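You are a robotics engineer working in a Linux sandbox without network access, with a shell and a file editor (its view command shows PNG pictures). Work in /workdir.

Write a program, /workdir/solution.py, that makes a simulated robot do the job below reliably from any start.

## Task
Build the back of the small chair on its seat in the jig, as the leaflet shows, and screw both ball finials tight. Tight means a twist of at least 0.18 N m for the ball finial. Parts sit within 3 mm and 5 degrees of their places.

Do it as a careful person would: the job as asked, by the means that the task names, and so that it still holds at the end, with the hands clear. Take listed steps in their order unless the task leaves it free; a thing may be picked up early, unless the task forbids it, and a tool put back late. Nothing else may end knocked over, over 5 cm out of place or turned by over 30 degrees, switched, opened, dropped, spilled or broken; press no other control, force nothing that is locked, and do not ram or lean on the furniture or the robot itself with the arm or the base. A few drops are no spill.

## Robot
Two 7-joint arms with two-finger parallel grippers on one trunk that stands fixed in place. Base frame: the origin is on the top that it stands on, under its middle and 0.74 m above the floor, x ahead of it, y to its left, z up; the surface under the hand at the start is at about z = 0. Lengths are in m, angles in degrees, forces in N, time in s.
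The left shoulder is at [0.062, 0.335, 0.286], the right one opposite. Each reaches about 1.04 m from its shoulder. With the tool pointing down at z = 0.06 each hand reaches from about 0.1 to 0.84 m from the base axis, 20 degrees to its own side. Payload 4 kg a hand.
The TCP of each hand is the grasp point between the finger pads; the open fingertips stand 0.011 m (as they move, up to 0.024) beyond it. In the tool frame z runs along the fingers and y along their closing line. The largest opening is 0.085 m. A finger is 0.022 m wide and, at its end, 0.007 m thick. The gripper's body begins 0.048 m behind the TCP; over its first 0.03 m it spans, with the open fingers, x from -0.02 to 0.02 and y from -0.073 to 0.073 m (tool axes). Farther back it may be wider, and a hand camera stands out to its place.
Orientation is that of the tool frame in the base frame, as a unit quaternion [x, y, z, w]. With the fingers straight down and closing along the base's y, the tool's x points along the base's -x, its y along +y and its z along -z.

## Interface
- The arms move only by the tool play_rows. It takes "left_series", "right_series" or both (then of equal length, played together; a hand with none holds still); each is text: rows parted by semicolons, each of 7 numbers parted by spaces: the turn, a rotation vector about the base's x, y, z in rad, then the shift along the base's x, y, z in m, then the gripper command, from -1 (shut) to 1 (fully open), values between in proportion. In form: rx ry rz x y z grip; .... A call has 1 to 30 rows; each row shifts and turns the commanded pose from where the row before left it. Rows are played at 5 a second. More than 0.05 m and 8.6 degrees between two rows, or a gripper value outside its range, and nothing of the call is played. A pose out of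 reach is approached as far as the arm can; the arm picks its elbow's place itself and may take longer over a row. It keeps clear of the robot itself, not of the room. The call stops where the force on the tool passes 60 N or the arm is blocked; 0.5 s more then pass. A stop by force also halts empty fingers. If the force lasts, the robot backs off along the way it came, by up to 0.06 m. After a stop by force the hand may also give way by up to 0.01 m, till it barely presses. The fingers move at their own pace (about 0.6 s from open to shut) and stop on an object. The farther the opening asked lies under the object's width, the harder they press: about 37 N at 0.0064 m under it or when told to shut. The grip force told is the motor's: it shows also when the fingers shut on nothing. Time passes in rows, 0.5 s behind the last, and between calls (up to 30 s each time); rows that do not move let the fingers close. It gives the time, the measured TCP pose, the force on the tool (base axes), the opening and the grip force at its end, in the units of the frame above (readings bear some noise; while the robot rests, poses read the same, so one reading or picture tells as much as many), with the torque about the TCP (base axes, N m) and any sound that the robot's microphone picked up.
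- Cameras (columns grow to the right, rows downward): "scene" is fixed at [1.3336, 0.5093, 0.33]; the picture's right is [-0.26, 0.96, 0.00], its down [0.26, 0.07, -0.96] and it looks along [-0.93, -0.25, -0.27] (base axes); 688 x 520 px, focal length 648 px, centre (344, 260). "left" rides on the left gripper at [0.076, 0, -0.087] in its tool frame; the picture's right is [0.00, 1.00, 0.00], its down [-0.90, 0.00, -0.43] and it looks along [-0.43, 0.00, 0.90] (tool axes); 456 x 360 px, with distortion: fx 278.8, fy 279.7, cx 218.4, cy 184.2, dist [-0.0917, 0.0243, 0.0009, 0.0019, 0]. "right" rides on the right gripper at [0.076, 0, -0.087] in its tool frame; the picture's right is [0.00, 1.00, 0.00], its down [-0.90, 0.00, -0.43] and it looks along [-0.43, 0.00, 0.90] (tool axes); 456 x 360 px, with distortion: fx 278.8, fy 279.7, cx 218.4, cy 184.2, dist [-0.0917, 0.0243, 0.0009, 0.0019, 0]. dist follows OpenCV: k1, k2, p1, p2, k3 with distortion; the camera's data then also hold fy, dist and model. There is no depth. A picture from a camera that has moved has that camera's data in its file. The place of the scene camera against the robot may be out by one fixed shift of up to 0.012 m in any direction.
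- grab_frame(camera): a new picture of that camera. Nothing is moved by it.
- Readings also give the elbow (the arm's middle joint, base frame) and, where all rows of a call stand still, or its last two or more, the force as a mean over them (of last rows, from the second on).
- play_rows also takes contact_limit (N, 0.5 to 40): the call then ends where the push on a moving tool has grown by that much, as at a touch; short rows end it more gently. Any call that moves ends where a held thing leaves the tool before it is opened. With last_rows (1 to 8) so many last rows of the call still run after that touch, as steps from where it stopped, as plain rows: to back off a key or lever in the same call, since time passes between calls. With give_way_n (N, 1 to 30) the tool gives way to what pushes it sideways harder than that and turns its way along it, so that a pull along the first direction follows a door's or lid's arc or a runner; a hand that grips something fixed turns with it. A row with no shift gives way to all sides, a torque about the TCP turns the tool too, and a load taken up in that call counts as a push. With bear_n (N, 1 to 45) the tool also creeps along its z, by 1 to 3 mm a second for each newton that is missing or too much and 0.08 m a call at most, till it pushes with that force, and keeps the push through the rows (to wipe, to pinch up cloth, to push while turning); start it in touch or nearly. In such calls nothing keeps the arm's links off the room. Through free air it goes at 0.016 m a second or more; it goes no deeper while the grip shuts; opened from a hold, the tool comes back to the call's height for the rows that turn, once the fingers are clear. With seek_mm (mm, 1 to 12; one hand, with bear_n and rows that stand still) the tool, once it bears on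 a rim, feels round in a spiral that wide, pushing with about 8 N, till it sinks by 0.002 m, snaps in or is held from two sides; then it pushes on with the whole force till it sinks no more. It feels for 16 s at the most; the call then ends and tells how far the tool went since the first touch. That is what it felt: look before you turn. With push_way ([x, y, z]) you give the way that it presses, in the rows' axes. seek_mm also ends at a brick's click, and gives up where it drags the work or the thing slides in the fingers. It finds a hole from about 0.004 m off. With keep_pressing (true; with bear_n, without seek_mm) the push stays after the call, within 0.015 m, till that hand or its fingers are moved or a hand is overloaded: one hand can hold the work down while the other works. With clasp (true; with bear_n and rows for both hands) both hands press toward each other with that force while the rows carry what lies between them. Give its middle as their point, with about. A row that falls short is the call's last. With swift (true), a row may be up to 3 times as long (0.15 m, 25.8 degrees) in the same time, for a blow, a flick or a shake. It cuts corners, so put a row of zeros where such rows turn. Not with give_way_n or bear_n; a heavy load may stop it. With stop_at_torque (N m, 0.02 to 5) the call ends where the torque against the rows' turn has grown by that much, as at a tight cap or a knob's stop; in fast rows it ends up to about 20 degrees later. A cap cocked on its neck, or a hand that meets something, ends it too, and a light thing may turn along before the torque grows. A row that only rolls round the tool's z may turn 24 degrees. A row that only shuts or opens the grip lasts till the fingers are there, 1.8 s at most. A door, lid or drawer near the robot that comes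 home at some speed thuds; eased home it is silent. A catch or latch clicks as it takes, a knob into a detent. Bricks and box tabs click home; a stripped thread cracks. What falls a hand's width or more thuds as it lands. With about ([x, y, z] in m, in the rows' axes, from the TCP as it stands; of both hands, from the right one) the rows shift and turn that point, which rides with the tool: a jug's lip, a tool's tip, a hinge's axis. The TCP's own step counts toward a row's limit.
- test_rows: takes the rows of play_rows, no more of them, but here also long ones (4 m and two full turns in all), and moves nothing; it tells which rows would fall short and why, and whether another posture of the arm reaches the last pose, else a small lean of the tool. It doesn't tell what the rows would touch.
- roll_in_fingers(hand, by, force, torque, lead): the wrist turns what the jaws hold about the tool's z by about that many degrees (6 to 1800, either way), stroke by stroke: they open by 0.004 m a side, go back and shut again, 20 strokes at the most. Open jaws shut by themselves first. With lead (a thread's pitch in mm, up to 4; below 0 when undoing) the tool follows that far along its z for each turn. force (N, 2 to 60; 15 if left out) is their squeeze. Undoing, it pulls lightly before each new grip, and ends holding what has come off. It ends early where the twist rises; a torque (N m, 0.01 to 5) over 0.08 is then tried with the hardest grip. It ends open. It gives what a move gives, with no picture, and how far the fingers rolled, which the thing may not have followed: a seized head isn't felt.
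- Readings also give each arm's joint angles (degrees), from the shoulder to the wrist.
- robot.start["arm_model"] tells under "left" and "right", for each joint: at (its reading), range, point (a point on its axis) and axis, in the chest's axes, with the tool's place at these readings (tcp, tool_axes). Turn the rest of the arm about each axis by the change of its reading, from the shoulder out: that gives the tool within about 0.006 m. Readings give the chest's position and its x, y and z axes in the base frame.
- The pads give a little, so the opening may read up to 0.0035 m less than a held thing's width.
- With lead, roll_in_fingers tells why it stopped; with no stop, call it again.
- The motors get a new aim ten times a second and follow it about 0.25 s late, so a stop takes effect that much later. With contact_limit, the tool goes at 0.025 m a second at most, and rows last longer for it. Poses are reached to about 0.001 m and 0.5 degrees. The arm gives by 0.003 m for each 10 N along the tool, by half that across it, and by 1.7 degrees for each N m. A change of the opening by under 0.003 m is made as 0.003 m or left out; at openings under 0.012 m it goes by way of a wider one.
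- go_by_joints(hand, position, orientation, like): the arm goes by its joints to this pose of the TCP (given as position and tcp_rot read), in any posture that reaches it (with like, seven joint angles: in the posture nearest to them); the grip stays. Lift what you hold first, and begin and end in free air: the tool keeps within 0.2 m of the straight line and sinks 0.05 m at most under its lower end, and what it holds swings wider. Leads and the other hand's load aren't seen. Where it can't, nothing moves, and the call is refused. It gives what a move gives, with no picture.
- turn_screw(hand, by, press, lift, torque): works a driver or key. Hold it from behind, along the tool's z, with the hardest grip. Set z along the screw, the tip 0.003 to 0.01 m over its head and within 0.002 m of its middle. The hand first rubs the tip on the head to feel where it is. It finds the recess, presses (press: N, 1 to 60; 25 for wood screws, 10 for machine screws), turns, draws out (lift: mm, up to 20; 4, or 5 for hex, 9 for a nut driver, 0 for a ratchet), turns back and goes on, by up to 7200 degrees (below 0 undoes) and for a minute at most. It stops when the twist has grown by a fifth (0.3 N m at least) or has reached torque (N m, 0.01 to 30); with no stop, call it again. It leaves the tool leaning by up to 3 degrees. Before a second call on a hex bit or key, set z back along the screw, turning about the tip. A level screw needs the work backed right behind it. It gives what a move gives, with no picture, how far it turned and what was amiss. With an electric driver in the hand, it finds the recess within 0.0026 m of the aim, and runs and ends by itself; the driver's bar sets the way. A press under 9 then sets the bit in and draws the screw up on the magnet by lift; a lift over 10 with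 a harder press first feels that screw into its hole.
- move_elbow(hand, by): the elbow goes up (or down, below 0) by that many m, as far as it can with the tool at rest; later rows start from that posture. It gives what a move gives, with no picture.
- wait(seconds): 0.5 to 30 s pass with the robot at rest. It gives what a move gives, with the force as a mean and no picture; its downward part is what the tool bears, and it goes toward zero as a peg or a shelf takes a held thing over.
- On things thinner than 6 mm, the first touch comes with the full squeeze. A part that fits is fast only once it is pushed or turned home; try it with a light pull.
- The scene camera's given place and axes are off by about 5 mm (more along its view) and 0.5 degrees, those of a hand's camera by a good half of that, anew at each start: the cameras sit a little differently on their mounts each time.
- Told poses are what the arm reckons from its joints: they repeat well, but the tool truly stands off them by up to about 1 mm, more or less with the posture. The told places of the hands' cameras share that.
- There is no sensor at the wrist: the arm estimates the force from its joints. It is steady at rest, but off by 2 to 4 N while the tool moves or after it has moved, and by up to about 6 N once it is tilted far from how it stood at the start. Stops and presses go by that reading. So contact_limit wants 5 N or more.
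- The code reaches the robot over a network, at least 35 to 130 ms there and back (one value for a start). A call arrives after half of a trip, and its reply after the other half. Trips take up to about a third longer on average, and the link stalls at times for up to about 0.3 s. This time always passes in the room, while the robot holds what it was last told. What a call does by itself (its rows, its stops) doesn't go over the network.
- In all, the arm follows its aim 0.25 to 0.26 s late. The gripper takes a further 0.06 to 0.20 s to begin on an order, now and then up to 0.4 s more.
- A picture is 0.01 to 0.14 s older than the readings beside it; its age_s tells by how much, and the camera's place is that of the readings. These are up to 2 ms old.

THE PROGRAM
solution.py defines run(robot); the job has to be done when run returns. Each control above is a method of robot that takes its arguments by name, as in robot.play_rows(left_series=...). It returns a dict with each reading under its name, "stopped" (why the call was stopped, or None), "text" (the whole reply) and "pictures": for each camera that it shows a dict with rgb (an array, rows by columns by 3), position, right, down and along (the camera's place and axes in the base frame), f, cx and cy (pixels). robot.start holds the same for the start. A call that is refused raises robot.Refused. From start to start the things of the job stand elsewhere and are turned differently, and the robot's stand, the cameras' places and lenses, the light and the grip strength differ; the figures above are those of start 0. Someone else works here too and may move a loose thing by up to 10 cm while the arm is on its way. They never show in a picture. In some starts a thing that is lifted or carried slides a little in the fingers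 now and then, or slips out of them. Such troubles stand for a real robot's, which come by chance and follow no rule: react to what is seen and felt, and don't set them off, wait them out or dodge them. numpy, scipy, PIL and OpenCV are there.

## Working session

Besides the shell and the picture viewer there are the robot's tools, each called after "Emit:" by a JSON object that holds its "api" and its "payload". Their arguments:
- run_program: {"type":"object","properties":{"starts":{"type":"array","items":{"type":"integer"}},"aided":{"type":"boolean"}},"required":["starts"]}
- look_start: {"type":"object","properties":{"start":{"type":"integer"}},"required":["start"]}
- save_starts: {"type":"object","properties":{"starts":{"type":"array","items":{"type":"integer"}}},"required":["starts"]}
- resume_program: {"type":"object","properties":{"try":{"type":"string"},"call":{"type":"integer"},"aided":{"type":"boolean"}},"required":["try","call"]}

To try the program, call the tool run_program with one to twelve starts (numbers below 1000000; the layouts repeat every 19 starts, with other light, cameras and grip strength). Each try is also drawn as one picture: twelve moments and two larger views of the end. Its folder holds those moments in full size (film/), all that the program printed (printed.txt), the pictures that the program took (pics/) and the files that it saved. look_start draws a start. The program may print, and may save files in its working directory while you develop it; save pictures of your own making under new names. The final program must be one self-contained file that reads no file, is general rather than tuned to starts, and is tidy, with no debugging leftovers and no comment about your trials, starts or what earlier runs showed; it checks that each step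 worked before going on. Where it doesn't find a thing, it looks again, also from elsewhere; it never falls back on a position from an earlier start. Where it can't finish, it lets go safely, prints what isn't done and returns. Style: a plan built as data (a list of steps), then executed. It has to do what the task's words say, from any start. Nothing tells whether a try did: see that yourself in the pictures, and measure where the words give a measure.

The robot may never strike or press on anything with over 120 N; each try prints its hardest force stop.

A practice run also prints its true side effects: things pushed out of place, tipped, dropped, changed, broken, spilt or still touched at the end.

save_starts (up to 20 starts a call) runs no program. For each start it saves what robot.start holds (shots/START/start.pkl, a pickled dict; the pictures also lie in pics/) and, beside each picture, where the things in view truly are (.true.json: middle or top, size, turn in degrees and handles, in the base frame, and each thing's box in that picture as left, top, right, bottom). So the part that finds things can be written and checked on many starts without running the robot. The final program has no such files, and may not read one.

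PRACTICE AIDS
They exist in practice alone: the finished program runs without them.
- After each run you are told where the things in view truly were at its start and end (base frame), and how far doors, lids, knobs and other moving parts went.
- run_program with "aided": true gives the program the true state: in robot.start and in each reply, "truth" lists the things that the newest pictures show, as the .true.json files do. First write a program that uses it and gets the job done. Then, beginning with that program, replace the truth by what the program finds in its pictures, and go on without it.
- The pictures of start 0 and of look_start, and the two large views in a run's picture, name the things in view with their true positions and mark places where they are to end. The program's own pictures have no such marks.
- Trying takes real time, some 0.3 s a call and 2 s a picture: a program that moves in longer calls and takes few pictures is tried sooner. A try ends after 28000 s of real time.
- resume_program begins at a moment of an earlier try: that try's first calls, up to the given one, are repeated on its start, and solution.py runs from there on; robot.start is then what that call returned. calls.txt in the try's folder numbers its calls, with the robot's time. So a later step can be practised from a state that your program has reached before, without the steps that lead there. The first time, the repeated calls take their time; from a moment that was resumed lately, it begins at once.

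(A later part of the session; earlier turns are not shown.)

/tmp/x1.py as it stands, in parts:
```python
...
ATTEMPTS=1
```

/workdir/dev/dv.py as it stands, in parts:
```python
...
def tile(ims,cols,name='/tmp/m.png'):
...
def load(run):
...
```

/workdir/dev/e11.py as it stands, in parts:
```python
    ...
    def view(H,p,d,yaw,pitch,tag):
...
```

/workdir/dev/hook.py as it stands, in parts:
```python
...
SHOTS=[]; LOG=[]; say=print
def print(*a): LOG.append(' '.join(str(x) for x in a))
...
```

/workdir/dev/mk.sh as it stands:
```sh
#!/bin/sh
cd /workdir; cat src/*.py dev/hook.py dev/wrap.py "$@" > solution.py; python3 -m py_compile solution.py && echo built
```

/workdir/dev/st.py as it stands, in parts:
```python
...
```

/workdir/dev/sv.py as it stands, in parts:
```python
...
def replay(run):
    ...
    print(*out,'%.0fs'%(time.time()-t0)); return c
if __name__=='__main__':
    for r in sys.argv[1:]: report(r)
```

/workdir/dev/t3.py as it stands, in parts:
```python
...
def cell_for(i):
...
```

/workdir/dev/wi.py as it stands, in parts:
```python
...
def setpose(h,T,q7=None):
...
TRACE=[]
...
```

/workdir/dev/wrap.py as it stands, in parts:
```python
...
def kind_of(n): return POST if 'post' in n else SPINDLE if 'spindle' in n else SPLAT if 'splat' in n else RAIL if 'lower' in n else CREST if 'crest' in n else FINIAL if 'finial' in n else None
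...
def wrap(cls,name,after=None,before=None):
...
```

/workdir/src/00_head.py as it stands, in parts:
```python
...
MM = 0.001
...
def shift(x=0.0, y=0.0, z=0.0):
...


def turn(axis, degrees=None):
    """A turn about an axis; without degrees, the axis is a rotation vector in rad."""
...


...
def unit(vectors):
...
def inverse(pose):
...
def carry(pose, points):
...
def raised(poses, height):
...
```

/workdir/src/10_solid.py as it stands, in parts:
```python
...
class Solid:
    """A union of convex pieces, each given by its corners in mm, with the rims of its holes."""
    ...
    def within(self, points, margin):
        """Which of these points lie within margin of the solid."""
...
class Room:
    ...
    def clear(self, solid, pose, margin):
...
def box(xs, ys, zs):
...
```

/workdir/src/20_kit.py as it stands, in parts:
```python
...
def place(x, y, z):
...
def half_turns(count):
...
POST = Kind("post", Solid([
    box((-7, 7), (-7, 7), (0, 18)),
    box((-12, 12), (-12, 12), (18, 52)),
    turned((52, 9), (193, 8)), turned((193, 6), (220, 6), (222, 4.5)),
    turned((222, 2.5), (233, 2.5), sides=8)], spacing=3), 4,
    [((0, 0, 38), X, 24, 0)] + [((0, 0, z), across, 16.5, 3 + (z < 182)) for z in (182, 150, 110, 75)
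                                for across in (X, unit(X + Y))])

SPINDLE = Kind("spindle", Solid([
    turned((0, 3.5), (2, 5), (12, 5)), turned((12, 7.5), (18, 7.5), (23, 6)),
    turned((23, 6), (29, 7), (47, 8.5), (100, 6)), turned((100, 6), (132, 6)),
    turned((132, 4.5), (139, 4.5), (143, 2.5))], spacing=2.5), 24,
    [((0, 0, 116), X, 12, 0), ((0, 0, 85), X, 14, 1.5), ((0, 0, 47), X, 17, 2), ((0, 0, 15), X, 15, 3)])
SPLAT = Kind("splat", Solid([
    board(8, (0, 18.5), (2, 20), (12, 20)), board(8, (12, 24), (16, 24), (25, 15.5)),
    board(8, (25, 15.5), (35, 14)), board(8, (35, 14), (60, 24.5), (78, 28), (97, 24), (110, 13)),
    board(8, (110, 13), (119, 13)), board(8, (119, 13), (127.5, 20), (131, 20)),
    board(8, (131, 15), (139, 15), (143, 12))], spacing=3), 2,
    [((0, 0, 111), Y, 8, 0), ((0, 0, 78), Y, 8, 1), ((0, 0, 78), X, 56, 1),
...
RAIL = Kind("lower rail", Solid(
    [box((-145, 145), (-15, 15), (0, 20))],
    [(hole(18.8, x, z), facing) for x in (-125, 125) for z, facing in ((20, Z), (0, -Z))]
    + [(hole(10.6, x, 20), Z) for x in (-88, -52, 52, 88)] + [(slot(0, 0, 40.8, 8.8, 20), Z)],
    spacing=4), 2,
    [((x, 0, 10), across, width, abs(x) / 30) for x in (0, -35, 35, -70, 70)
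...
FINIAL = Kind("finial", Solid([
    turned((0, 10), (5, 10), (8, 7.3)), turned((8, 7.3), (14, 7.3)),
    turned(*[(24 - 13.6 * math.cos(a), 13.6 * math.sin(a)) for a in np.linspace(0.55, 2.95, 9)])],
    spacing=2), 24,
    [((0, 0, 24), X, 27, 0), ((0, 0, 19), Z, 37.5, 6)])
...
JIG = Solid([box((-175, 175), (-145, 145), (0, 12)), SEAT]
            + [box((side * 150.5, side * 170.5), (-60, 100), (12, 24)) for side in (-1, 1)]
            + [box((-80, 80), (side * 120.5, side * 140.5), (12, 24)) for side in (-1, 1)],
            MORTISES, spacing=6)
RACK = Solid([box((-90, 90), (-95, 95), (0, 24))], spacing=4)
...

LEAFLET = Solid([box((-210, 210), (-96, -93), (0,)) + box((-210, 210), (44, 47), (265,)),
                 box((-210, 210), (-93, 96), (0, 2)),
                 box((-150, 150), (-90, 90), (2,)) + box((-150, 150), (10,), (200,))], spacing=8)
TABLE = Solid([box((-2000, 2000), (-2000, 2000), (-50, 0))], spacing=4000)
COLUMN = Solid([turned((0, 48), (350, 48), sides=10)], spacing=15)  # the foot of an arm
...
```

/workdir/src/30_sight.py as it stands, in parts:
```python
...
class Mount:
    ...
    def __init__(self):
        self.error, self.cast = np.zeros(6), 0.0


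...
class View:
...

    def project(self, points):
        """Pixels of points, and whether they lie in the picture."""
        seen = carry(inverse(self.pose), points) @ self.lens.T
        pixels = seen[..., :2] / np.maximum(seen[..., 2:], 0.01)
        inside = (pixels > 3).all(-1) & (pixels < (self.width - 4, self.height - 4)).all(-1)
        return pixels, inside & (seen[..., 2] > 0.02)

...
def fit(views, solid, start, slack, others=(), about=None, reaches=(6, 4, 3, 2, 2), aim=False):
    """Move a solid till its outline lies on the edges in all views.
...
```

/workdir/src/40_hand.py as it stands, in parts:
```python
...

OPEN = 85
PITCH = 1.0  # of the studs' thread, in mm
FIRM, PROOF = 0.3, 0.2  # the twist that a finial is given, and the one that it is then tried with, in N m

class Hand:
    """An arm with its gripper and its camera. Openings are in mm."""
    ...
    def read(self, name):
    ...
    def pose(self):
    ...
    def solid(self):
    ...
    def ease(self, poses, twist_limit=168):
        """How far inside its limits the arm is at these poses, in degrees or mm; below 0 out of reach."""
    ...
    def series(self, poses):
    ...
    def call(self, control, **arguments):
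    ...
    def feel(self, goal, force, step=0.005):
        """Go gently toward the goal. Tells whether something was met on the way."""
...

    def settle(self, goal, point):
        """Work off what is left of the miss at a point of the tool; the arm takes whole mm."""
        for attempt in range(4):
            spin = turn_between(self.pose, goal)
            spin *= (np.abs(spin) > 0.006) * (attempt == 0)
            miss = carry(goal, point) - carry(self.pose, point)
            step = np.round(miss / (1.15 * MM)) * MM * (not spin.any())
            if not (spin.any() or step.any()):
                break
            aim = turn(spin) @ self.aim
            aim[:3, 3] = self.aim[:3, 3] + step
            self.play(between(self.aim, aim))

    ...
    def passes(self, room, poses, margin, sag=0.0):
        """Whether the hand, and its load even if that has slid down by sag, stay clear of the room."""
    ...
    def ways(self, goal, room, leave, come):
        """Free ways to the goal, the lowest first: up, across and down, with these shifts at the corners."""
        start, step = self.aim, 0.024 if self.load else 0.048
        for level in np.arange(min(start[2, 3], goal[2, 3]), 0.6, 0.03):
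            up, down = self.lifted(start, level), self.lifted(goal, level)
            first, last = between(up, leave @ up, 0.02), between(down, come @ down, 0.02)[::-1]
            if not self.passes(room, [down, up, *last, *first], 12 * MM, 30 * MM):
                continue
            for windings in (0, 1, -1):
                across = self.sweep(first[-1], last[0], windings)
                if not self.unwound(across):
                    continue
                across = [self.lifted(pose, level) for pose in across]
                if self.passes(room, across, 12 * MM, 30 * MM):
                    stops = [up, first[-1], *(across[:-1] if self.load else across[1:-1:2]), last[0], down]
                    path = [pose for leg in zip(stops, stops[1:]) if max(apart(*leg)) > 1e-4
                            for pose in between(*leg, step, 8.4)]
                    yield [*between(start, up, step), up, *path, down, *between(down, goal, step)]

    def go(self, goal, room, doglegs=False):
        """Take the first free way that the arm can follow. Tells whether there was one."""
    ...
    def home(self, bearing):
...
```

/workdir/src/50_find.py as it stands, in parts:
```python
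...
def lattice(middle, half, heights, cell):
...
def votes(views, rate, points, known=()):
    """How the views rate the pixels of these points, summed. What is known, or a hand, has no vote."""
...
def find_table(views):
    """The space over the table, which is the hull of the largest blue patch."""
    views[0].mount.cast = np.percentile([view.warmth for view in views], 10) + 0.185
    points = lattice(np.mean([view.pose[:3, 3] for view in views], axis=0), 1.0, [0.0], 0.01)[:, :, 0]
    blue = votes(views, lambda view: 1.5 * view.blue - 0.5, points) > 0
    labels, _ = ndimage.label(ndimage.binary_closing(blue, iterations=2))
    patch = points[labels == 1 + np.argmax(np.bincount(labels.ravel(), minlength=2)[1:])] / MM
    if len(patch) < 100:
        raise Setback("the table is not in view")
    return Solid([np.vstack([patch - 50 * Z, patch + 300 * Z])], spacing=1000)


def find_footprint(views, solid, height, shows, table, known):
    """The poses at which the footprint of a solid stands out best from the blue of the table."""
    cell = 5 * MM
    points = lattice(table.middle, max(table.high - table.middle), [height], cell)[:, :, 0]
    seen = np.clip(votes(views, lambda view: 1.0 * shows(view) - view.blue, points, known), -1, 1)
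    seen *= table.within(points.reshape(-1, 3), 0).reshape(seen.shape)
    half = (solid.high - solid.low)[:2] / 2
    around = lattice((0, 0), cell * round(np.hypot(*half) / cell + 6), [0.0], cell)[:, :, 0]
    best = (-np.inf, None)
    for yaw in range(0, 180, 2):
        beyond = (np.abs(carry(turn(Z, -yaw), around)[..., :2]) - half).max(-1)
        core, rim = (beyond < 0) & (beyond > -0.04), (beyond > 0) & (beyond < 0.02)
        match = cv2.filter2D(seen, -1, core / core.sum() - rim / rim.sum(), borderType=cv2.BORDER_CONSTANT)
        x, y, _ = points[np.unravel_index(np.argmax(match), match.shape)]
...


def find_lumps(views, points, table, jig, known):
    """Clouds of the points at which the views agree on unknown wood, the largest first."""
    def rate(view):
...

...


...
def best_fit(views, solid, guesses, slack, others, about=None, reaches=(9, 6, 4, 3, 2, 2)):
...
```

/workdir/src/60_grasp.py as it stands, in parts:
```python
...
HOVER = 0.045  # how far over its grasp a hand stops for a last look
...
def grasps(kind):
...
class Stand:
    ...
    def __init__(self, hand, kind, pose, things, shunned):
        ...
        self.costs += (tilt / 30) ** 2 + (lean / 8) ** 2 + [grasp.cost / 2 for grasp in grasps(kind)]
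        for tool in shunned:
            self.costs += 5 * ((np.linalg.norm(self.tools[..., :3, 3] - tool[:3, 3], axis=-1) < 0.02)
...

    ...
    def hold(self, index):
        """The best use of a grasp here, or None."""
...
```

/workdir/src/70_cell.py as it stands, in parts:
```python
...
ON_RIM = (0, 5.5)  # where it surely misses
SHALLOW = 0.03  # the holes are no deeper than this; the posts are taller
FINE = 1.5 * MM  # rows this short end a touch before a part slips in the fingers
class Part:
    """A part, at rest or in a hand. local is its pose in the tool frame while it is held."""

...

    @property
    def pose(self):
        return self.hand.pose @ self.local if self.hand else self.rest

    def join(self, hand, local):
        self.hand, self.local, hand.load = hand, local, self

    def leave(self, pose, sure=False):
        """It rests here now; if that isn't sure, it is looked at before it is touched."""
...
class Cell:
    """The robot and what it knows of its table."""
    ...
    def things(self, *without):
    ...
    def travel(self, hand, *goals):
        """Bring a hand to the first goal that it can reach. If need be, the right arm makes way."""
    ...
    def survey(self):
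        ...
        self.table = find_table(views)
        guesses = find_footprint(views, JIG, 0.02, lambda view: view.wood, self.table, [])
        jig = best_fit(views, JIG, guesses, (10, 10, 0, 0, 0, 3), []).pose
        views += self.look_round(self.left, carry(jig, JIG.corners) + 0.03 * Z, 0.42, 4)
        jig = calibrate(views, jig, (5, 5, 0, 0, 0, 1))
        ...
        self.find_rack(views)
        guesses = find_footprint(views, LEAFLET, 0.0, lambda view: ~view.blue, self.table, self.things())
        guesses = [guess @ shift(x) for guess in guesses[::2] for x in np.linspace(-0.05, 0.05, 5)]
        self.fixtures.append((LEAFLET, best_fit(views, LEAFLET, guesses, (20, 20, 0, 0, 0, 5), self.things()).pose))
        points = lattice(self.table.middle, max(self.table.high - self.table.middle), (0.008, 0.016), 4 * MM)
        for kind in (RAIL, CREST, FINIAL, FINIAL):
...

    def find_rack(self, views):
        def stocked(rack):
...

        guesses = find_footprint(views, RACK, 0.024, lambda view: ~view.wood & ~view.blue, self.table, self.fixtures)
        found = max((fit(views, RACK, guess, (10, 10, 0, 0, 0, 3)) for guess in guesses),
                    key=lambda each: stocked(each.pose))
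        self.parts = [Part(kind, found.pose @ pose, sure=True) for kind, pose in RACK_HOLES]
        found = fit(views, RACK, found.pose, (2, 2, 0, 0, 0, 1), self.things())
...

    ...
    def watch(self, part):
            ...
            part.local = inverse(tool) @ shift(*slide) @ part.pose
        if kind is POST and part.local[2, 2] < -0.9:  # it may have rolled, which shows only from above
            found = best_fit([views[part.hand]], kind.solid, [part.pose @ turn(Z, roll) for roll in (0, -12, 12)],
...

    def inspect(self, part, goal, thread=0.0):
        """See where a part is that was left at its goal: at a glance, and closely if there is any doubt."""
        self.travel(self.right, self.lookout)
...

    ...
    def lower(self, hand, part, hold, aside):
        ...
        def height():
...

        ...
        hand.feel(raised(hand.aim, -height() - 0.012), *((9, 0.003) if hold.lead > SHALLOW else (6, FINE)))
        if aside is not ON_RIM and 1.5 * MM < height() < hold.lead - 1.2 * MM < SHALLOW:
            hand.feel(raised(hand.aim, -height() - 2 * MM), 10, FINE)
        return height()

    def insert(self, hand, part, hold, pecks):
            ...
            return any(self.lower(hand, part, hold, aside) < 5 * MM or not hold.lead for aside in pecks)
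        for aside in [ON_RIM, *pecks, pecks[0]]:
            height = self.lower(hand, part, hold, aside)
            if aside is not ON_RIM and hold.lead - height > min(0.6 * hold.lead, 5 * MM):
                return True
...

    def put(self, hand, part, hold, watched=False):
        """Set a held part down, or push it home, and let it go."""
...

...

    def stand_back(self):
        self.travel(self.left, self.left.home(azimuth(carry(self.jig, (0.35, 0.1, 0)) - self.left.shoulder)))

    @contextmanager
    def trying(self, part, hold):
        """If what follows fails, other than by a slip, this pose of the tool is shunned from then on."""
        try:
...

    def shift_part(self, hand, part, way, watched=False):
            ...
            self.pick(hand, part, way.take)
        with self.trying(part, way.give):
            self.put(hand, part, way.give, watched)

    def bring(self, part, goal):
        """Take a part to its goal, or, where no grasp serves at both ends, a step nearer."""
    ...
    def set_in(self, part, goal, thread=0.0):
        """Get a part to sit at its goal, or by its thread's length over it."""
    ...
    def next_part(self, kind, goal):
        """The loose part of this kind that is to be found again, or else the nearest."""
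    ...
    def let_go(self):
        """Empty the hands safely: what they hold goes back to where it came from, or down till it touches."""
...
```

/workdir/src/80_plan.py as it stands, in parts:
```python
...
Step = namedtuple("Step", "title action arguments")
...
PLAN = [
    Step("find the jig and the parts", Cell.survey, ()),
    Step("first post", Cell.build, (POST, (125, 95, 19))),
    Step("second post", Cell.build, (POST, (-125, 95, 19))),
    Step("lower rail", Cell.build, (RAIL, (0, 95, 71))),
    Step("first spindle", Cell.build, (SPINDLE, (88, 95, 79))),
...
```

View /tmp/m.png

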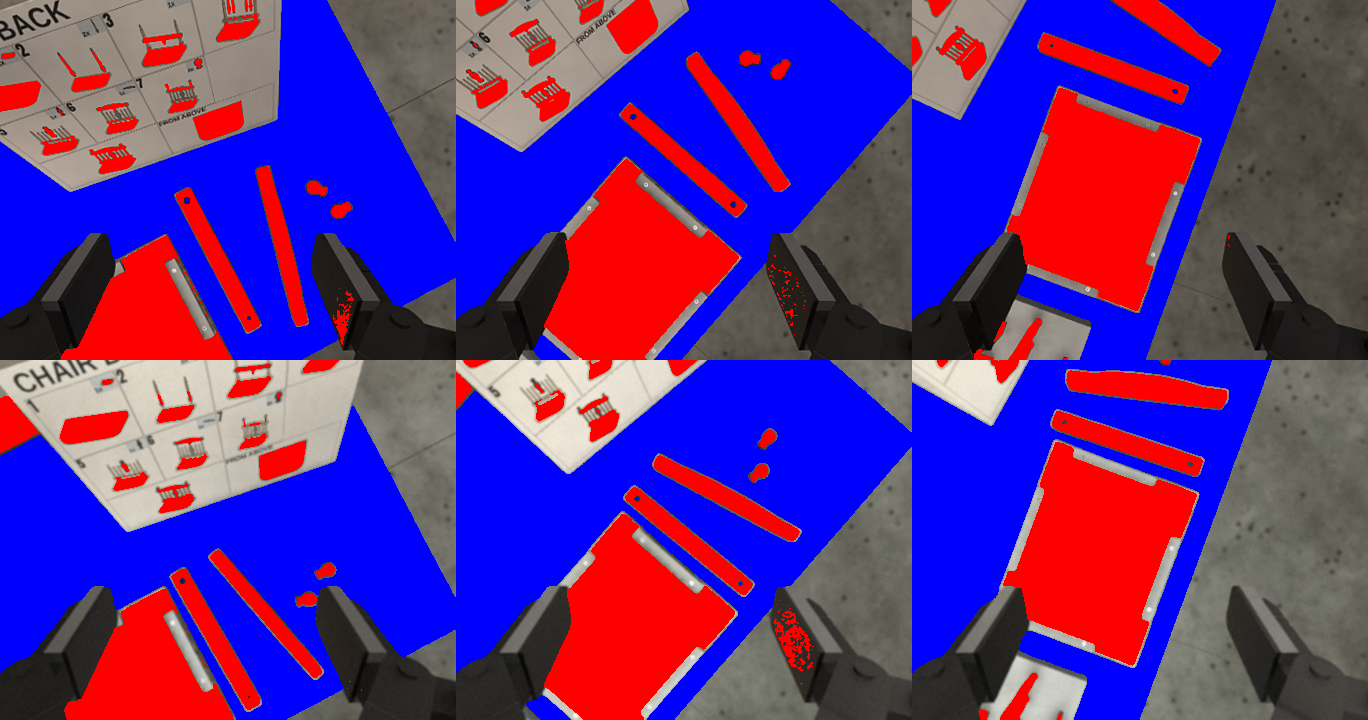

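```bash
cd /workdir; cat > /tmp/ed.py <<'E'
exec(open('dev/ed.py').read())
sub('src/50_find.py',(('def find_footprint','def find_lumps'),'''def find_outline(views, solid, heights, shows, table):
    """The pose at which a solid, cut at these heights, stands out best from what is round it."""
    cell = 6 * MM
    points = lattice(table.middle, max(table.high - table.middle), heights, cell)
    seen = np.clip(votes(views, lambda view: 1.0 * shows(view) - view.blue, points), -2, 2)
    seen *= table.within(points.reshape(-1, 3), 0).reshape(seen.shape)
    around = lattice((0, 0), cell * round(np.hypot(*solid.high[:2]) / cell + 5), heights, cell)
    best = (-np.inf, None)
    for yaw in range(0, 360, 3):
        local = carry(turn(Z, -yaw), around.reshape(-1, 3))
        core = solid.within(local, cell / 2)
        rim = solid.within(local, 0.024) & ~core
        kernel = (core / core.sum() - rim / rim.sum()).reshape(around.shape[:3])
        match = sum(cv2.filter2D(seen[..., k], -1, kernel[..., k], borderType=cv2.BORDER_CONSTANT)
                    for k in range(len(heights)))
        x, y, _ = points[np.unravel_index(np.argmax(match), match.shape)][0]
        best = max(best, (match.max(), shift(x, y) @ turn(Z, yaw)), key=lambda option: option[0])
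    return best[1]


'''))
sub('src/20_kit.py',(('LEAFLET = Solid(','TABLE ='),'''SHEET = box((-210, 210), (-96, -93), (0,)) + box((-210, 210), (44, 47), (265,))
LEAFLET = Solid([SHEET, box((-210, 210), (-93, 96), (0, 2)),
                 box((-150, 150), (-90, 90), (2,)) + box((-150, 150), (10,), (200,))], spacing=8)
'''))
sub('src/30_sight.py',('''    def project(self, points):''','''    @property
    def white(self):
        return ~self.wood & ~self.blue & (self.light > self.mount.dusk)

    def project(self, points):'''),
('''        self.error, self.cast = np.zeros(6), 0.0''','''        self.error, self.cast, self.dusk = np.zeros(6), 0.0, 0.0'''))
sub('src/50_find.py',('''    points = lattice(np.mean([view.pose''','''    views[0].mount.dusk = np.median(np.concatenate([view.light[view.blue] for view in views])) + 0.15
    points = lattice(np.mean([view.pose'''))
sub('src/70_cell.py',(('        guesses = find_footprint(views, JIG','        views += self.look_round'),'''        jig = find_outline(views, JIG, [0.01], lambda view: view.wood, self.table)
        jig = best_fit(views, JIG, jig @ np.array(half_turns(4)), (10, 10, 0, 0, 0, 3), []).pose
'''),
(('        guesses = find_footprint(views, LEAFLET','        points = lattice(self.table.middle, max(self.table.high - self.table.middle), (0.008'),'''        sheet = Solid([SHEET], spacing=8)
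        leaflet = find_outline(views, sheet, (0.005, 0.05, 0.1, 0.15, 0.2), lambda view: view.white, self.table)
        guesses = [leaflet @ place(x, y, 0) for x in (0, -20, 20) for y in (0, -15, 15)]
        self.fixtures.append((LEAFLET, best_fit(views, sheet, guesses, (20, 20, 0, 0, 0, 5), self.things()).pose))
'''),
(('        guesses = find_footprint(views, RACK','        self.parts = [Part(kind, found.pose @ pose, sure'),'''        rack = find_outline(views, RACK, [0.022], lambda view: view.white, self.table)
        found = max((fit(views, RACK, rack @ quarter, (10, 10, 0, 0, 0, 3)) for quarter in half_turns(4)),
                    key=lambda each: stocked(each.pose))
'''))
E
python3 /tmp/ed.py; cat dev/ed.py; sed -n '/def survey/,/def post_lookout/p' src/70_cell.py; (python3 dev/sv.py 029_start14 029_start15 029_start16 029_start3 029_start5 > /tmp/o1 &  python3 dev/sv.py 029_start8 028_start0 028_start2 019_start12 019_start17 > /tmp/o2; wait; cat /tmp/o1 /tmp/o2)
```

```text
def sub(f,*pairs):
    f='/workdir/'+f; s=open(f).read()
    for a,b in pairs:
        if isinstance(a,tuple):
            i=s.index(a[0]); j=s.index(a[1],i) if a[1] else len(s); s=s[:i]+b+s[j:]
        else:
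            assert s.count(a)==1,(f,a,s.count(a)); s=s.replace(a,b)
    open(f,'w').write(s)
    def survey(self):
        """Find the jig, the rack, the leaflet and the parts, and learn how the cameras sit."""
        self.fixtures, self.parts, self.unknown = [], [], [(UNKNOWN, shift())]
        views = self.scan()
        self.table = find_table(views)
        jig = find_outline(views, JIG, [0.01], lambda view: view.wood, self.table)
        jig = best_fit(views, JIG, jig @ np.array(half_turns(4)), (10, 10, 0, 0, 0, 3), []).pose
        views += self.look_round(self.left, carry(jig, JIG.corners) + 0.03 * Z, 0.42, 4)
        jig = calibrate(views, jig, (5, 5, 0, 0, 0, 1))
        if jig.quality < 0.55:
            raise Setback("the jig with the seat is not to be seen")
        self.jig = jig.pose
        self.fixtures.append((JIG, self.jig))
        self.find_rack(views)
        sheet = Solid([SHEET], spacing=8)
        leaflet = find_outline(views, sheet, (0.005, 0.05, 0.1, 0.15, 0.2), lambda view: view.white, self.table)
        guesses = [leaflet @ place(x, y, 0) for x in (0, -20, 20) for y in (0, -15, 15)]
        self.fixtures.append((LEAFLET, best_fit(views, sheet, guesses, (20, 20, 0, 0, 0, 5), self.things()).pose))
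        points = lattice(self.table.middle, max(self.table.high - self.table.middle), (0.008, 0.016), 4 * MM)
        for kind in (RAIL, CREST, FINIAL, FINIAL):
            found = self.search(views, points, kind, [])
            self.parts.append(Part(kind, found[0].pose if found else self.jig))
            if not found:
                self.parts[-1].lose()
        self.unknown = []
        self.post_lookout()

    def find_rack(self, views):
        def stocked(rack):
            return sum(merit(fit(views, kind.solid, rack @ pose, (1, 1, 0, 0, 0, 0), reaches=(3,)))
                       for kind, pose in RACK_HOLES)

        rack = find_outline(views, RACK, [0.022], lambda view: view.white, self.table)
        found = max((fit(views, RACK, rack @ quarter, (10, 10, 0, 0, 0, 3)) for quarter in half_turns(4)),
                    key=lambda each: stocked(each.pose))
        self.parts = [Part(kind, found.pose @ pose, sure=True) for kind, pose in RACK_HOLES]
        found = fit(views, RACK, found.pose, (2, 2, 0, 0, 0, 1), self.things())
        if found.quality < 0.55:
            raise Setback("the rack is not to be seen")
        self.rack = found.pose
        self.fixtures.append((RACK, self.rack))
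        for part, (_, pose) in zip(self.parts, RACK_HOLES):
            part.rest = self.rack @ pose

    def post_lookout(self):
029_start14 cast 0.07 jig [ 0.  -0.4] 0.1 leaf 490/99 0 0 2 1 45s
029_start15 cast 0.04 jig [-0.6 -0.7] 0.0 leaf 532/9 2! 2 2 1 50s
029_start16 cast 0.01 jig [ 0.2 -1.6] -0.2 leaf 194/180 3 2 3 LOST 35s
029_start3 cast 0.04 jig [ 0.3 -0.4] -0.1 leaf 235/87 1 1 2 2 31s
029_start5 cast 0.01 jig [0.6 0.9] 0.1 leaf 441/168 65! LOST 2 1 38s
029_start8 cast 0.08 jig [-0.7 -0.1] 0.0 leaf 431/1 2 2 2 3 45s
028_start0 cast 0.01 jig [-0.5 -1. ] 0.1 leaf 489/96 2 1 3 2 34s
028_start2 cast 0.03 jig [-0.7 -0.4] 0.0 leaf 488/-10 96! LOST 2 2 41s
019_start12 cast 0.00 jig [ 1.4 -0.3] 0.0 leaf 488/-172 3! 1 1 1 22s
019_start17 cast 0.00 jig [1.2 0.9] 0.3 leaf 460/-178 3 3 2 LOST 22s
```

```bash
cd /workdir; cat > /tmp/a.py <<'E'
exec(open('dev/sv.py').read().split("if __name__")[0])
ims=[]
for r in ('029_start14','029_start15'):
    c=replay(r); views=c.views; table=find_table(views[:10])
    heights=(0.005,0.05,0.1,0.2)
    points = lattice(table.middle, max(table.high - table.middle), heights, 0.006)
    seen = np.clip(votes(views, lambda view: 1.0 * view.white - view.blue, points), -2, 2)
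    seen *= table.within(points.reshape(-1, 3), 0).reshape(seen.shape)
    for k in range(4):
        im=np.dstack([((seen[...,k]+2)*63).astype(np.uint8)]*3).copy(); lf=tru(c.truth,'leaflet')[0]
        T=shift(*lf['centre'][:2])@turn(Z,lf['yaw']); y=-0.095+0.14*heights[k]/0.265
        for x in (-0.21,0.21):
            p=(carry(T,(x,y,0))-points[0,0,0])/0.006; cv2.circle(im,(int(p[1]),int(p[0])),2,(255,0,0),-1)
        ims.append(cv2.resize(im,(330,330)))
    print(views[0].mount.dusk)
tile(ims,4)
E
python3 /tmp/a.py
```

```text
4.798847
5.0919023
```

View /tmp/m.png

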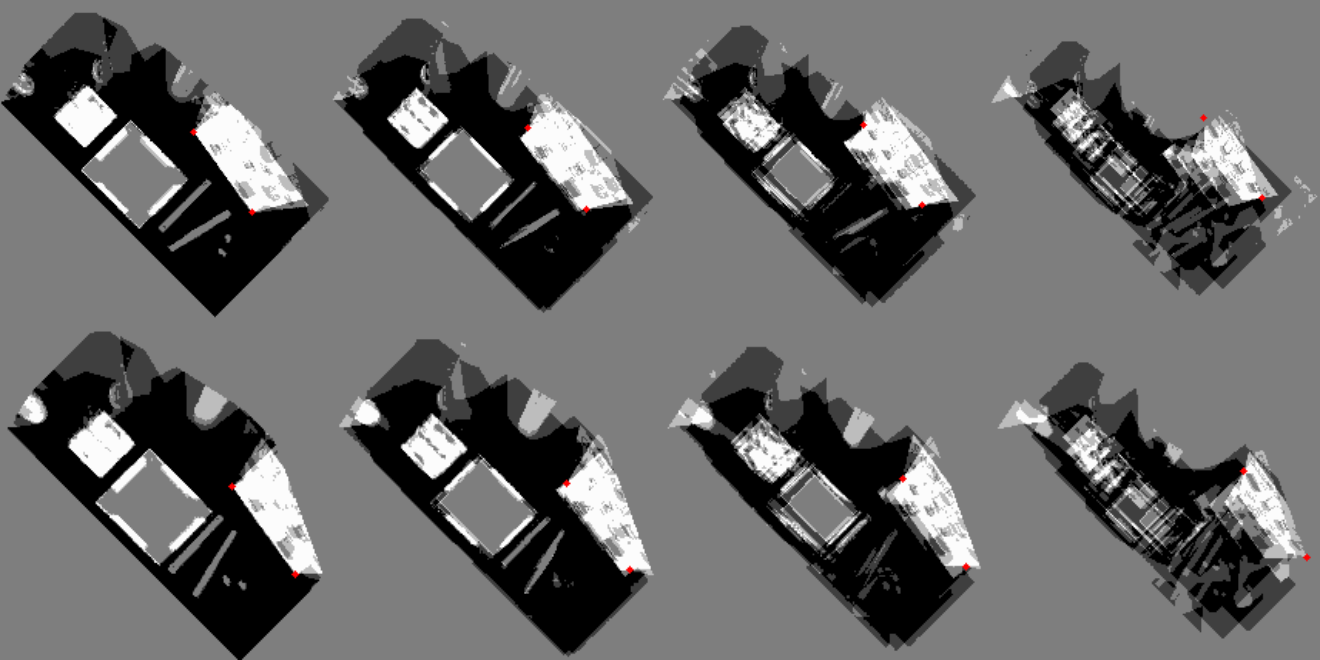

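```bash
cd /workdir; cat > /tmp/ed.py <<'E'
exec(open('dev/ed.py').read())
sub('src/50_find.py',(('def find_outline','def find_lumps'),'''def find_footprint(views, solid, height, shows, table, depth=np.inf):
    """The pose at which a solid's footprint, up to this depth behind its front, stands out best from the table."""
    cell, half = 5 * MM, solid.high[:2]
    points = lattice(table.middle, max(table.high - table.middle), [height], cell)[:, :, 0]
    seen = np.clip(votes(views, lambda view: 1.0 * shows(view) - view.blue, points), -1, 1)
    seen *= table.within(points.reshape(-1, 3), 0).reshape(seen.shape)
    around = lattice((0, 0), cell * round(np.hypot(*half) / cell + 6), [0.0], cell)[:, :, 0]
    best = (-np.inf, None)
    for yaw in range(0, 360, 2):
        local = carry(turn(Z, -yaw), around)[..., :2]
        beyond = np.where(local[..., 1] + half[1] < depth, (np.abs(local) - half).max(-1), np.inf)
        core, rim = (beyond < 0) & (beyond > -0.04), (beyond > 0) & (beyond < 0.02)
        match = cv2.filter2D(seen, -1, core / core.sum() - rim / rim.sum(), borderType=cv2.BORDER_CONSTANT)
        x, y, _ = points[np.unravel_index(np.argmax(match), match.shape)]
        best = max(best, (match.max(), shift(x, y) @ turn(Z, yaw)), key=lambda option: option[0])
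    return best[1]


'''))
sub('src/20_kit.py',(('SHEET = box(','TABLE ='),'''LEAFLET = Solid([box((-210, 210), (-96, -93), (0,)) + box((-210, 210), (44, 47), (265,)),
                 box((-210, 210), (-93, 96), (0, 2)),
                 box((-150, 150), (-90, 90), (2,)) + box((-150, 150), (10,), (200,))], spacing=8)
'''))
sub('src/70_cell.py',('find_outline(views, JIG, [0.01],','find_footprint(views, JIG, 0.02,'),('find_outline(views, RACK, [0.022],','find_footprint(views, RACK, 0.024,'),
(('        sheet = Solid([SHEET]','        points = lattice(self.table.middle, max(self.table.high - self.table.middle), (0.008'),'''        leaflet = find_footprint(views, LEAFLET, 0.0, lambda view: view.white, self.table, depth=0.04)
        self.fixtures.append((LEAFLET, fit(views, LEAFLET, leaflet, (10, 10, 0, 0, 0, 2), self.things()).pose))
'''))
E
python3 /tmp/ed.py; (python3 dev/sv.py 029_start14 029_start15 029_start16 029_start3 029_start5 019_start18 019_start4 023_start2 > /tmp/o1 &  python3 dev/sv.py 029_start8 028_start0 028_start2 019_start12 019_start17 019_start6 019_start9 > /tmp/o2; wait; cat /tmp/o1 /tmp/o2)
```

```text
029_start14 cast 0.07 jig [ 0.  -0.4] 0.1 leaf 2/0 0 0 2 1 24s
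029_start15 cast 0.04 jig [-0.6 -0.7] 0.0 leaf 2/-0 2 2 2 1 25s
029_start16 cast 0.01 jig [ 0.1 -1.6] -0.2 leaf 2/-0 2 2 3 3 19s
029_start3 cast 0.04 jig [ 0.3 -0.4] -0.1 leaf 0/0 1 1 2 3 25s
029_start5 cast 0.01 jig [0.6 0.9] 0.1 leaf 0/-0 1 1 2 1 20s
019_start18 cast 0.01 jig [0.9 0.5] 0.2 leaf 2/-0 2 1 2 LOST 10s
019_start4 cast 0.01 jig [0.9 0.2] -0.1 leaf 1/-0 2 2 2 1 15s
023_start2 cast 0.03 jig [-0.6 -0.5] 0.1 leaf 2/-0 1 2 2 1 22s
029_start8 cast 0.08 jig [-0.7 -0.1] 0.0 leaf 1/-1 1 2 2 3 19s
028_start0 cast 0.01 jig [-0.5 -1. ] 0.1 leaf 2/-1 2 1 3 2 20s
028_start2 cast 0.03 jig [-0.7 -0.4] 0.0 leaf 2/-0 2 2 2 2 19s
019_start12 cast 0.00 jig [ 1.4 -0.4] 0.0 leaf 2/-0 3 1 1 1 11s
019_start17 cast 0.00 jig [1.2 0.9] 0.3 leaf 2/-0 3 3 2 2 17s
019_start6 cast 0.01 jig [-0.  -0.5] -0.1 leaf 2/-0 1 11 3 3 14s
019_start9 cast 0.04 jig [ 0.1 -1.4] -0.2 leaf 2/0 2 2 2 2 15s
```

```bash
cd /workdir; cat > /tmp/ed.py <<'E'
exec(open('dev/ed.py').read())
sub('src/20_kit.py',(('''    [((0, 0, 38), X, 24, 0)] +''','SPINDLE ='),'''    [((0, 0, 38), X, 24, 0)] + [((0, 0, z), across, 17, 2) for z in (75, 110, 150) for across in (X, unit(X + Y))])

'''))
sub('src/60_grasp.py',('''        for tool in shunned:''','''        if kind is POST and self.lead:  # only its square block keeps it from rolling out of line with its hole
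            self.costs[:, [grasp.width < 20 for grasp in grasps(kind)]] = np.inf
        for tool in shunned:'''))
sub('src/40_hand.py',('''    def settle(self''','''    def seek(self):
        """Feel round on a rim till the load sinks into its hole, and push it home."""
        self.call("play_rows", **self.series([self.aim] * 2), bear_n=10, seek_mm=5, push_way=[0, 0, -1])
        self.aim = self.pose

    def settle(self'''))
sub('src/70_cell.py',(('''        if kind is POST and part.local[2, 2]''','''
    def inspect'''),''),
(('''        if aside is not ON_RIM and 1.5 * MM''','''        return height()'''),'''        if aside is not ON_RIM and 0 < hold.lead < SHALLOW and height() > 1.5 * MM:
            if part.kind is POST:  # held so near its foot, it doesn't swing when it drags
                hand.seek()
            elif height() < hold.lead - 1.2 * MM:
                hand.feel(raised(hand.aim, -height() - 2 * MM), 10, FINE)
'''),
('''        for aside in [ON_RIM, *pecks, pecks[0]]:''','''        for aside in [ON_RIM, *(pecks[:1] if part.kind is POST else pecks), pecks[0]]:'''),
('''hold.lead - height > min(0.6 * hold.lead, 5 * MM)''','''height < 0.45 * hold.lead'''),
('''    def put(self, hand''','''    def carry_low(self, hand, part, hold):
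        """Carry a part low to beside its goal, so that a slip is no long fall.

        What can roll goes behind the jig, away from the table's edge.
        """
        here, there = carry(inverse(self.jig), [part.pose[:3, 3], hold.pose[:3, 3]])
        over_seat = abs(here[0]) < 0.19 and here[1] < there[1]
        stops = [(0, -0.1)]
        if part.kind.round and not over_seat:
            stops = [(np.clip(here[0], -0.23, 0.23) - there[0], 0.09), (0, 0.09)]
        room, tool = self.room(hand), hold.pose @ inverse(part.local)
        for along, back in stops:
            beside = shift(*self.jig[:3, :3] @ (along, back, 0)) @ tool
            column = [raised(beside, height) for height in np.arange(hold.lead + HOVER, -0.3, -0.01)]
            free = list(itertools.takewhile(lambda pose: hand.passes(room, [pose], 14 * MM, SAG), column))
            if len(free) > 4 and hand.ease(np.array(free)).min() > 0:
                hand.go(free[-1], room)

    def put(self, hand'''),
('''        with self.trying(part, way.give):
''','''        with self.trying(part, way.give):
            if watched:
                self.carry_low(hand, part, way.give)
'''),
(('''        self.travel(self.left, self.left.home(azimuth''','''

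    @contextmanager'''),'''        self.travel(self.left, self.left.home(45))'''))
sub('src/40_hand.py',('''[down, up, *last, *first], 12 * MM, 30 * MM)''','''[down, up, *last, *first], 12 * MM, SAG)'''),('''across, 12 * MM, 30 * MM)''','''across, 12 * MM, SAG)'''),
('''OPEN = 85
''','''OPEN = 85
SAG = 0.03  # how far a part may slide down in the fingers without touching anything on its way
'''))
E
python3 /tmp/ed.py
cat > dev/inj.py <<'E'

# ---- fault injection
INJECT={SPINDLE:2,SPLAT:2,FINIAL:2}; ROWS=55; LANE=0.6; SCREW=False
RNG=None; COUNT=[None]; DROPS={}; POLICY=['']
def J(c,p): return (carry(inverse(c.jig),p)*1000).round().astype(int)
_shift_part=Cell.shift_part; _carry_low=Cell.carry_low
def carry_low(c,h,p,hold):
    if POLICY[0]=='lane': _carry_low(c,h,p,hold)
Cell.carry_low=carry_low
def shift_part(c,h,p,way,watched=False):
    global RNG,CELL
    CELL=c
    if RNG is None: RNG=np.random.default_rng(int(np.sum(SPY.start['pictures']['scene']['rgb'])))
    POLICY[0]='lane' if RNG.random()<LANE else 'high'
    COUNT[0]=int(RNG.integers(3,ROWS)) if watched and DROPS.get(p,0)<INJECT.get(p.kind,0) else None
    try: return _shift_part(c,h,p,way,watched)
    finally: COUNT[0]=None
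Cell.shift_part=shift_part
_watch=Cell.watch
def watch(c,p):
    COUNT[0]=None; _watch(c,p)
Cell.watch=watch
_play=Hand.play
def play(h,poses,**o):
    if h.load and COUNT[0] is not None and not o:
        if COUNT[0]<len(poses):
            n=COUNT[0]; COUNT[0]=None; p=h.load; DROPS[p]=DROPS.get(p,0)+1
            k=max(0,n-20)
            if k: _play(h,poses[:k])
            rows=h.series(poses[k:n+2])[h.side+'_series'].split('; '); g=2*min(h.width+6,85)/85-1
            rows=[r if i<n-k else r.rsplit(' ',1)[0]+' %.4f'%g for i,r in enumerate(rows)]
            h.call('play_rows',**{h.side+'_series':'; '.join(rows)}); h.aim=h.pose
            at=J(CELL,p.pose[:3,3]); h.call('wait',seconds=6)
            T=SPY.grab_frame(camera='scene')['truth']; SHOTS.pop()
            T=[t for t in T if kind_of(t['name']) is p.kind and not any(o is not p and np.linalg.norm(carry(o.pose,o.kind.solid.middle)-t['centre'])<0.012 for o in CELL.parts)]
            print('DROP',p.kind.name,POLICY[0],'row',n,'at',at,'->',[(J(CELL,np.array(t['centre'])).tolist(),t['tilt']) for t in T])
            if any(t['centre'][2]<-0.1 and tuple(t['centre']) not in GONE for t in T): p.gone=True; GONE.update(tuple(t['centre']) for t in T if t['centre'][2]<-0.1)
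            poses=[h.aim]*4
        else: COUNT[0]-=len(poses)
    return _play(h,poses,**o)
GONE=set()
Hand.play=play
def _found(c,o,b,p,g):
    if o and b: print('FOUND',p.kind.name,J(c,carry(p.pose,p.kind.solid.middle)),'up',(inverse(c.jig)@p.pose)[:3,2].round(2))
    if o: p.was_lost=False
wrap(Cell,'confirm',_found,lambda c,p,g:getattr(p,'was_lost',False))
wrap(Part,'lose',lambda p,o,b:setattr(p,'was_lost',True))
if not SCREW:
    def screw_on(c,kind,spot,thread):
        goal=c.jig@place(*spot); part=c.next_part(kind,goal); c.set_in(part,goal,thread*MM); part.built=True
    PLAN[:]=[Step(s.title,screw_on,s.arguments) if s.action is Cell.screw_on else s for s in PLAN[:-1]]
def carry_out(cell, step):
    nowhere=0
    for _ in range(ATTEMPTS+2):
        try:
            cell.let_go(); step.action(cell, *step.arguments); print(f"done: {step.title}"); return True
        except (Setback, cell.robot.Refused) as setback:
            print(f"{step.title}: {setback}"); nowhere+='nowhere' in str(setback) or 'no way' in str(setback)
        if nowhere>1 or any(getattr(p,'gone',0) and not p.built for p in cell.parts): break
    if not step.arguments or step.arguments[0] in (POST,RAIL): return False
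    p=cell.next_part(step.arguments[0],cell.jig@place(*step.arguments[1]))
    p=next((o for o in cell.parts if o in DROPS and not o.built),p); p.built=True; print('GIVEN UP',step.title); return True
def save_shots():
    pickle.dump(SHOTS,open('shots.pkl','wb')); open('log.txt','w').write('\n'.join(LOG)+'\n')
E
dev/mk.sh dev/inj.py; cat dev/wi.py | head -50
```

```text
built
# what-if: kinematic stand-in, random resting poses
import sys; ARGS=sys.argv[1:]; sys.argv=['x','[]']
exec(open('dev/t3.py').read())
def setpose(h,T,q7=None):
    h.readings[h.side+'_position']=T[:3,3]; h.readings[h.side+'_tcp_rot']=Rotation.from_matrix(T[:3,:3]).as_quat(); h.aim=T
    q=np.array(h.readings[h.side+'_joint angles'],float); tw=h.wrist_angles(T)[2]
    q[2]=0; q[6]=h.senses[1]*(tw if q7 is not None else tw+360*round((h.senses[1]*q[6]-tw)/360)); h.readings[h.side+'_joint angles']=q
def play(h,poses,**k):
    for T in poses: setpose(h,T)
Hand.play=play; Hand.reaches=lambda h,path: h.ease(np.array(path),181).min()>-3
def call(h,control,**k):
    if control=='go_by_joints': setpose(h,shift(*k['position'])@turn(Rotation.from_quat(k['orientation']).as_rotvec()),0)
Hand.call=call
def jaws(h,o): h.opening=o; h.readings[h.side+'_width']=o*MM
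Hand.jaws=jaws
TRACE=[]
def reach_for(c,h,p,hold): h.jaws(hold.opening); c.travel(h,raised(hold.pose@hold.grasp.pose,HOVER)); h.play([hold.pose@hold.grasp.pose]); TRACE.append('%s:%d'%(desc(hold),hold.grasp.width))
def shut_on(c,h,p,hold): h.jaws(hold.grasp.width); return inverse(hold.grasp.pose)
def insert(c,h,p,hold,pecks): h.play([hold.pose@inverse(p.local)]); TRACE.append('>'+desc(hold)); return True
Cell.reach_for,Cell.shut_on,Cell.insert=reach_for,shut_on,insert
Cell.watch=lambda c,p:None
def locate(c,p,goal): c.travel(c.right,c.wayside); p.sure=True
Cell.locate=locate
def inspect(c,p,*a): c.travel(c.right,c.lookout); p.sure=True
Cell.inspect=inspect
def random_rest(c,part,rng):
    k=part.kind; room=Room(c.things(part))
    while True:
        if k.axis[0]: R=turn(X,rng.choice([0,90,270,180] if k is RAIL else [0,90,270]))
        else: R=turn(X,{POST:92,SPINDLE:92,SPLAT:90,FINIAL:83}[k])
        T=c.jig@place(rng.uniform(-450,500),rng.uniform(-170,330),0)@turn(Z,rng.uniform(0,360))@R@shift(*-k.solid.middle)
        T=raised(T,-carry(T,k.solid.corners)[:,2].min())
        for z in (0,0.037,0.024):
            P=raised(T,z); mid=carry(P,k.solid.middle)*(1,1,0)+(z-0.002)*Z
            if room.clear(k.solid,raised(P,0.0006),0.0003) and (z==0 or any(s.within(carry(inverse(p),mid)[None],0)[0] for s,p in c.fixtures[:2])): return P
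def trial(layout,stage,seed):
    rng=np.random.default_rng(seed); c=cell_for(layout); TRACE.clear()
    for step in PLAN[1:stage]:
        k,spot=step.arguments[:2]; g=c.jig@place(*spot); p=c.next_part(k,g); p.leave(g,True); p.built=True
    k,spot=PLAN[stage].arguments[:2]; g=c.jig@place(*spot); p=c.next_part(k,g); p.leave(random_rest(c,p,rng),True)
    setpose(c.right,c.wayside,0); setpose(c.left,c.left.home(-20),0); return c,p,g,0.006*(k is FINIAL)
if __name__=='__main__' and ARGS:
    from collections import Counter
    tally=Counter()
    for seed in range(*eval(ARGS[1])):
        stages=eval(ARGS[0]); stage=stages[seed%len(stages)]; c,p,g,th=trial(seed%19,stage,seed); P=inverse(c.jig)@p.pose; t0=time.time(); msgs=[]
        for _ in range(4):
            try: c.let_go(); c.set_in(p,g,th); break
            except Setback as e: msgs.append(str(e)[-22:])
        key='ok' if not msgs else 'late' if len(msgs)<4 else 'FAIL'; tally[p.kind.name,key]+=1
```

```bash
cd /workdir; cat > dev/nom.py <<'E'
# nominal kinematic run: rows and foot heights per carry
import sys; A=sys.argv[1:]; sys.argv=['x']
exec(open('dev/wi.py').read().split("if __name__")[0])
H=[]
def play(h,poses,**k):
    for T in poses:
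        setpose(h,T)
        if h.load: H.append(carry(h.load.pose,h.load.kind.solid.corners)[:,2].min())
Hand.play=play
for i in eval(A[0]):
    c=cell_for(i); setpose(c.right,c.lookout,0); setpose(c.left,c.left.home(-20),0); out=[]; t0=time.time()
    for step in PLAN[1:-1]:
        k,spot=step.arguments[:2]; g=c.jig@place(*spot); H.clear(); TRACE.clear()
        try: p=c.next_part(k,g); c.set_in(p,g,0.006*(k is FINIAL))
        except Setback as e: out.append('FAIL %s %s'%(k.name,e)); break
        except ValueError: continue
        p.leave(g,True); p.built=True; out.append('%s %d:%s'%(k.name[:4],len(H),'/'.join('%.0f'%(x*1000) for x in np.percentile(H,[25,50,75]))))
    print(i,*out,'%.0fs'%(time.time()-t0))
E
python3 dev/nom.py "[0,5]" & python3 dev/nom.py "[12,17]"; wait
```

```text
12 post 88:192/194/202 post 32:87/133/134 lowe 62:101/105/128 spin 83:74/136/136 spin 78:74/136/136 spin 63:74/106/106 spin 64:74/76/76 spla 48:125/146/164 cres 44:82/86/233 fini 66:63/82/226 fini 75:90/248/325 4s
17 post 49:132/132/133 FAIL post the left hand finds no free way 1s
0 post 88:192/194/202 post 33:89/133/134 lowe 109:250/320/320 spin 83:74/136/136 spin 78:74/136/136 spin 64:74/106/106 spin 64:74/76/76 spla 48:125/146/164 cres 100:227/320/320 fini 146:89/207/230 fini 54:232/254/272 6s
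5 post 45:102/103/103 FAIL post the left hand finds no free way 1s
```

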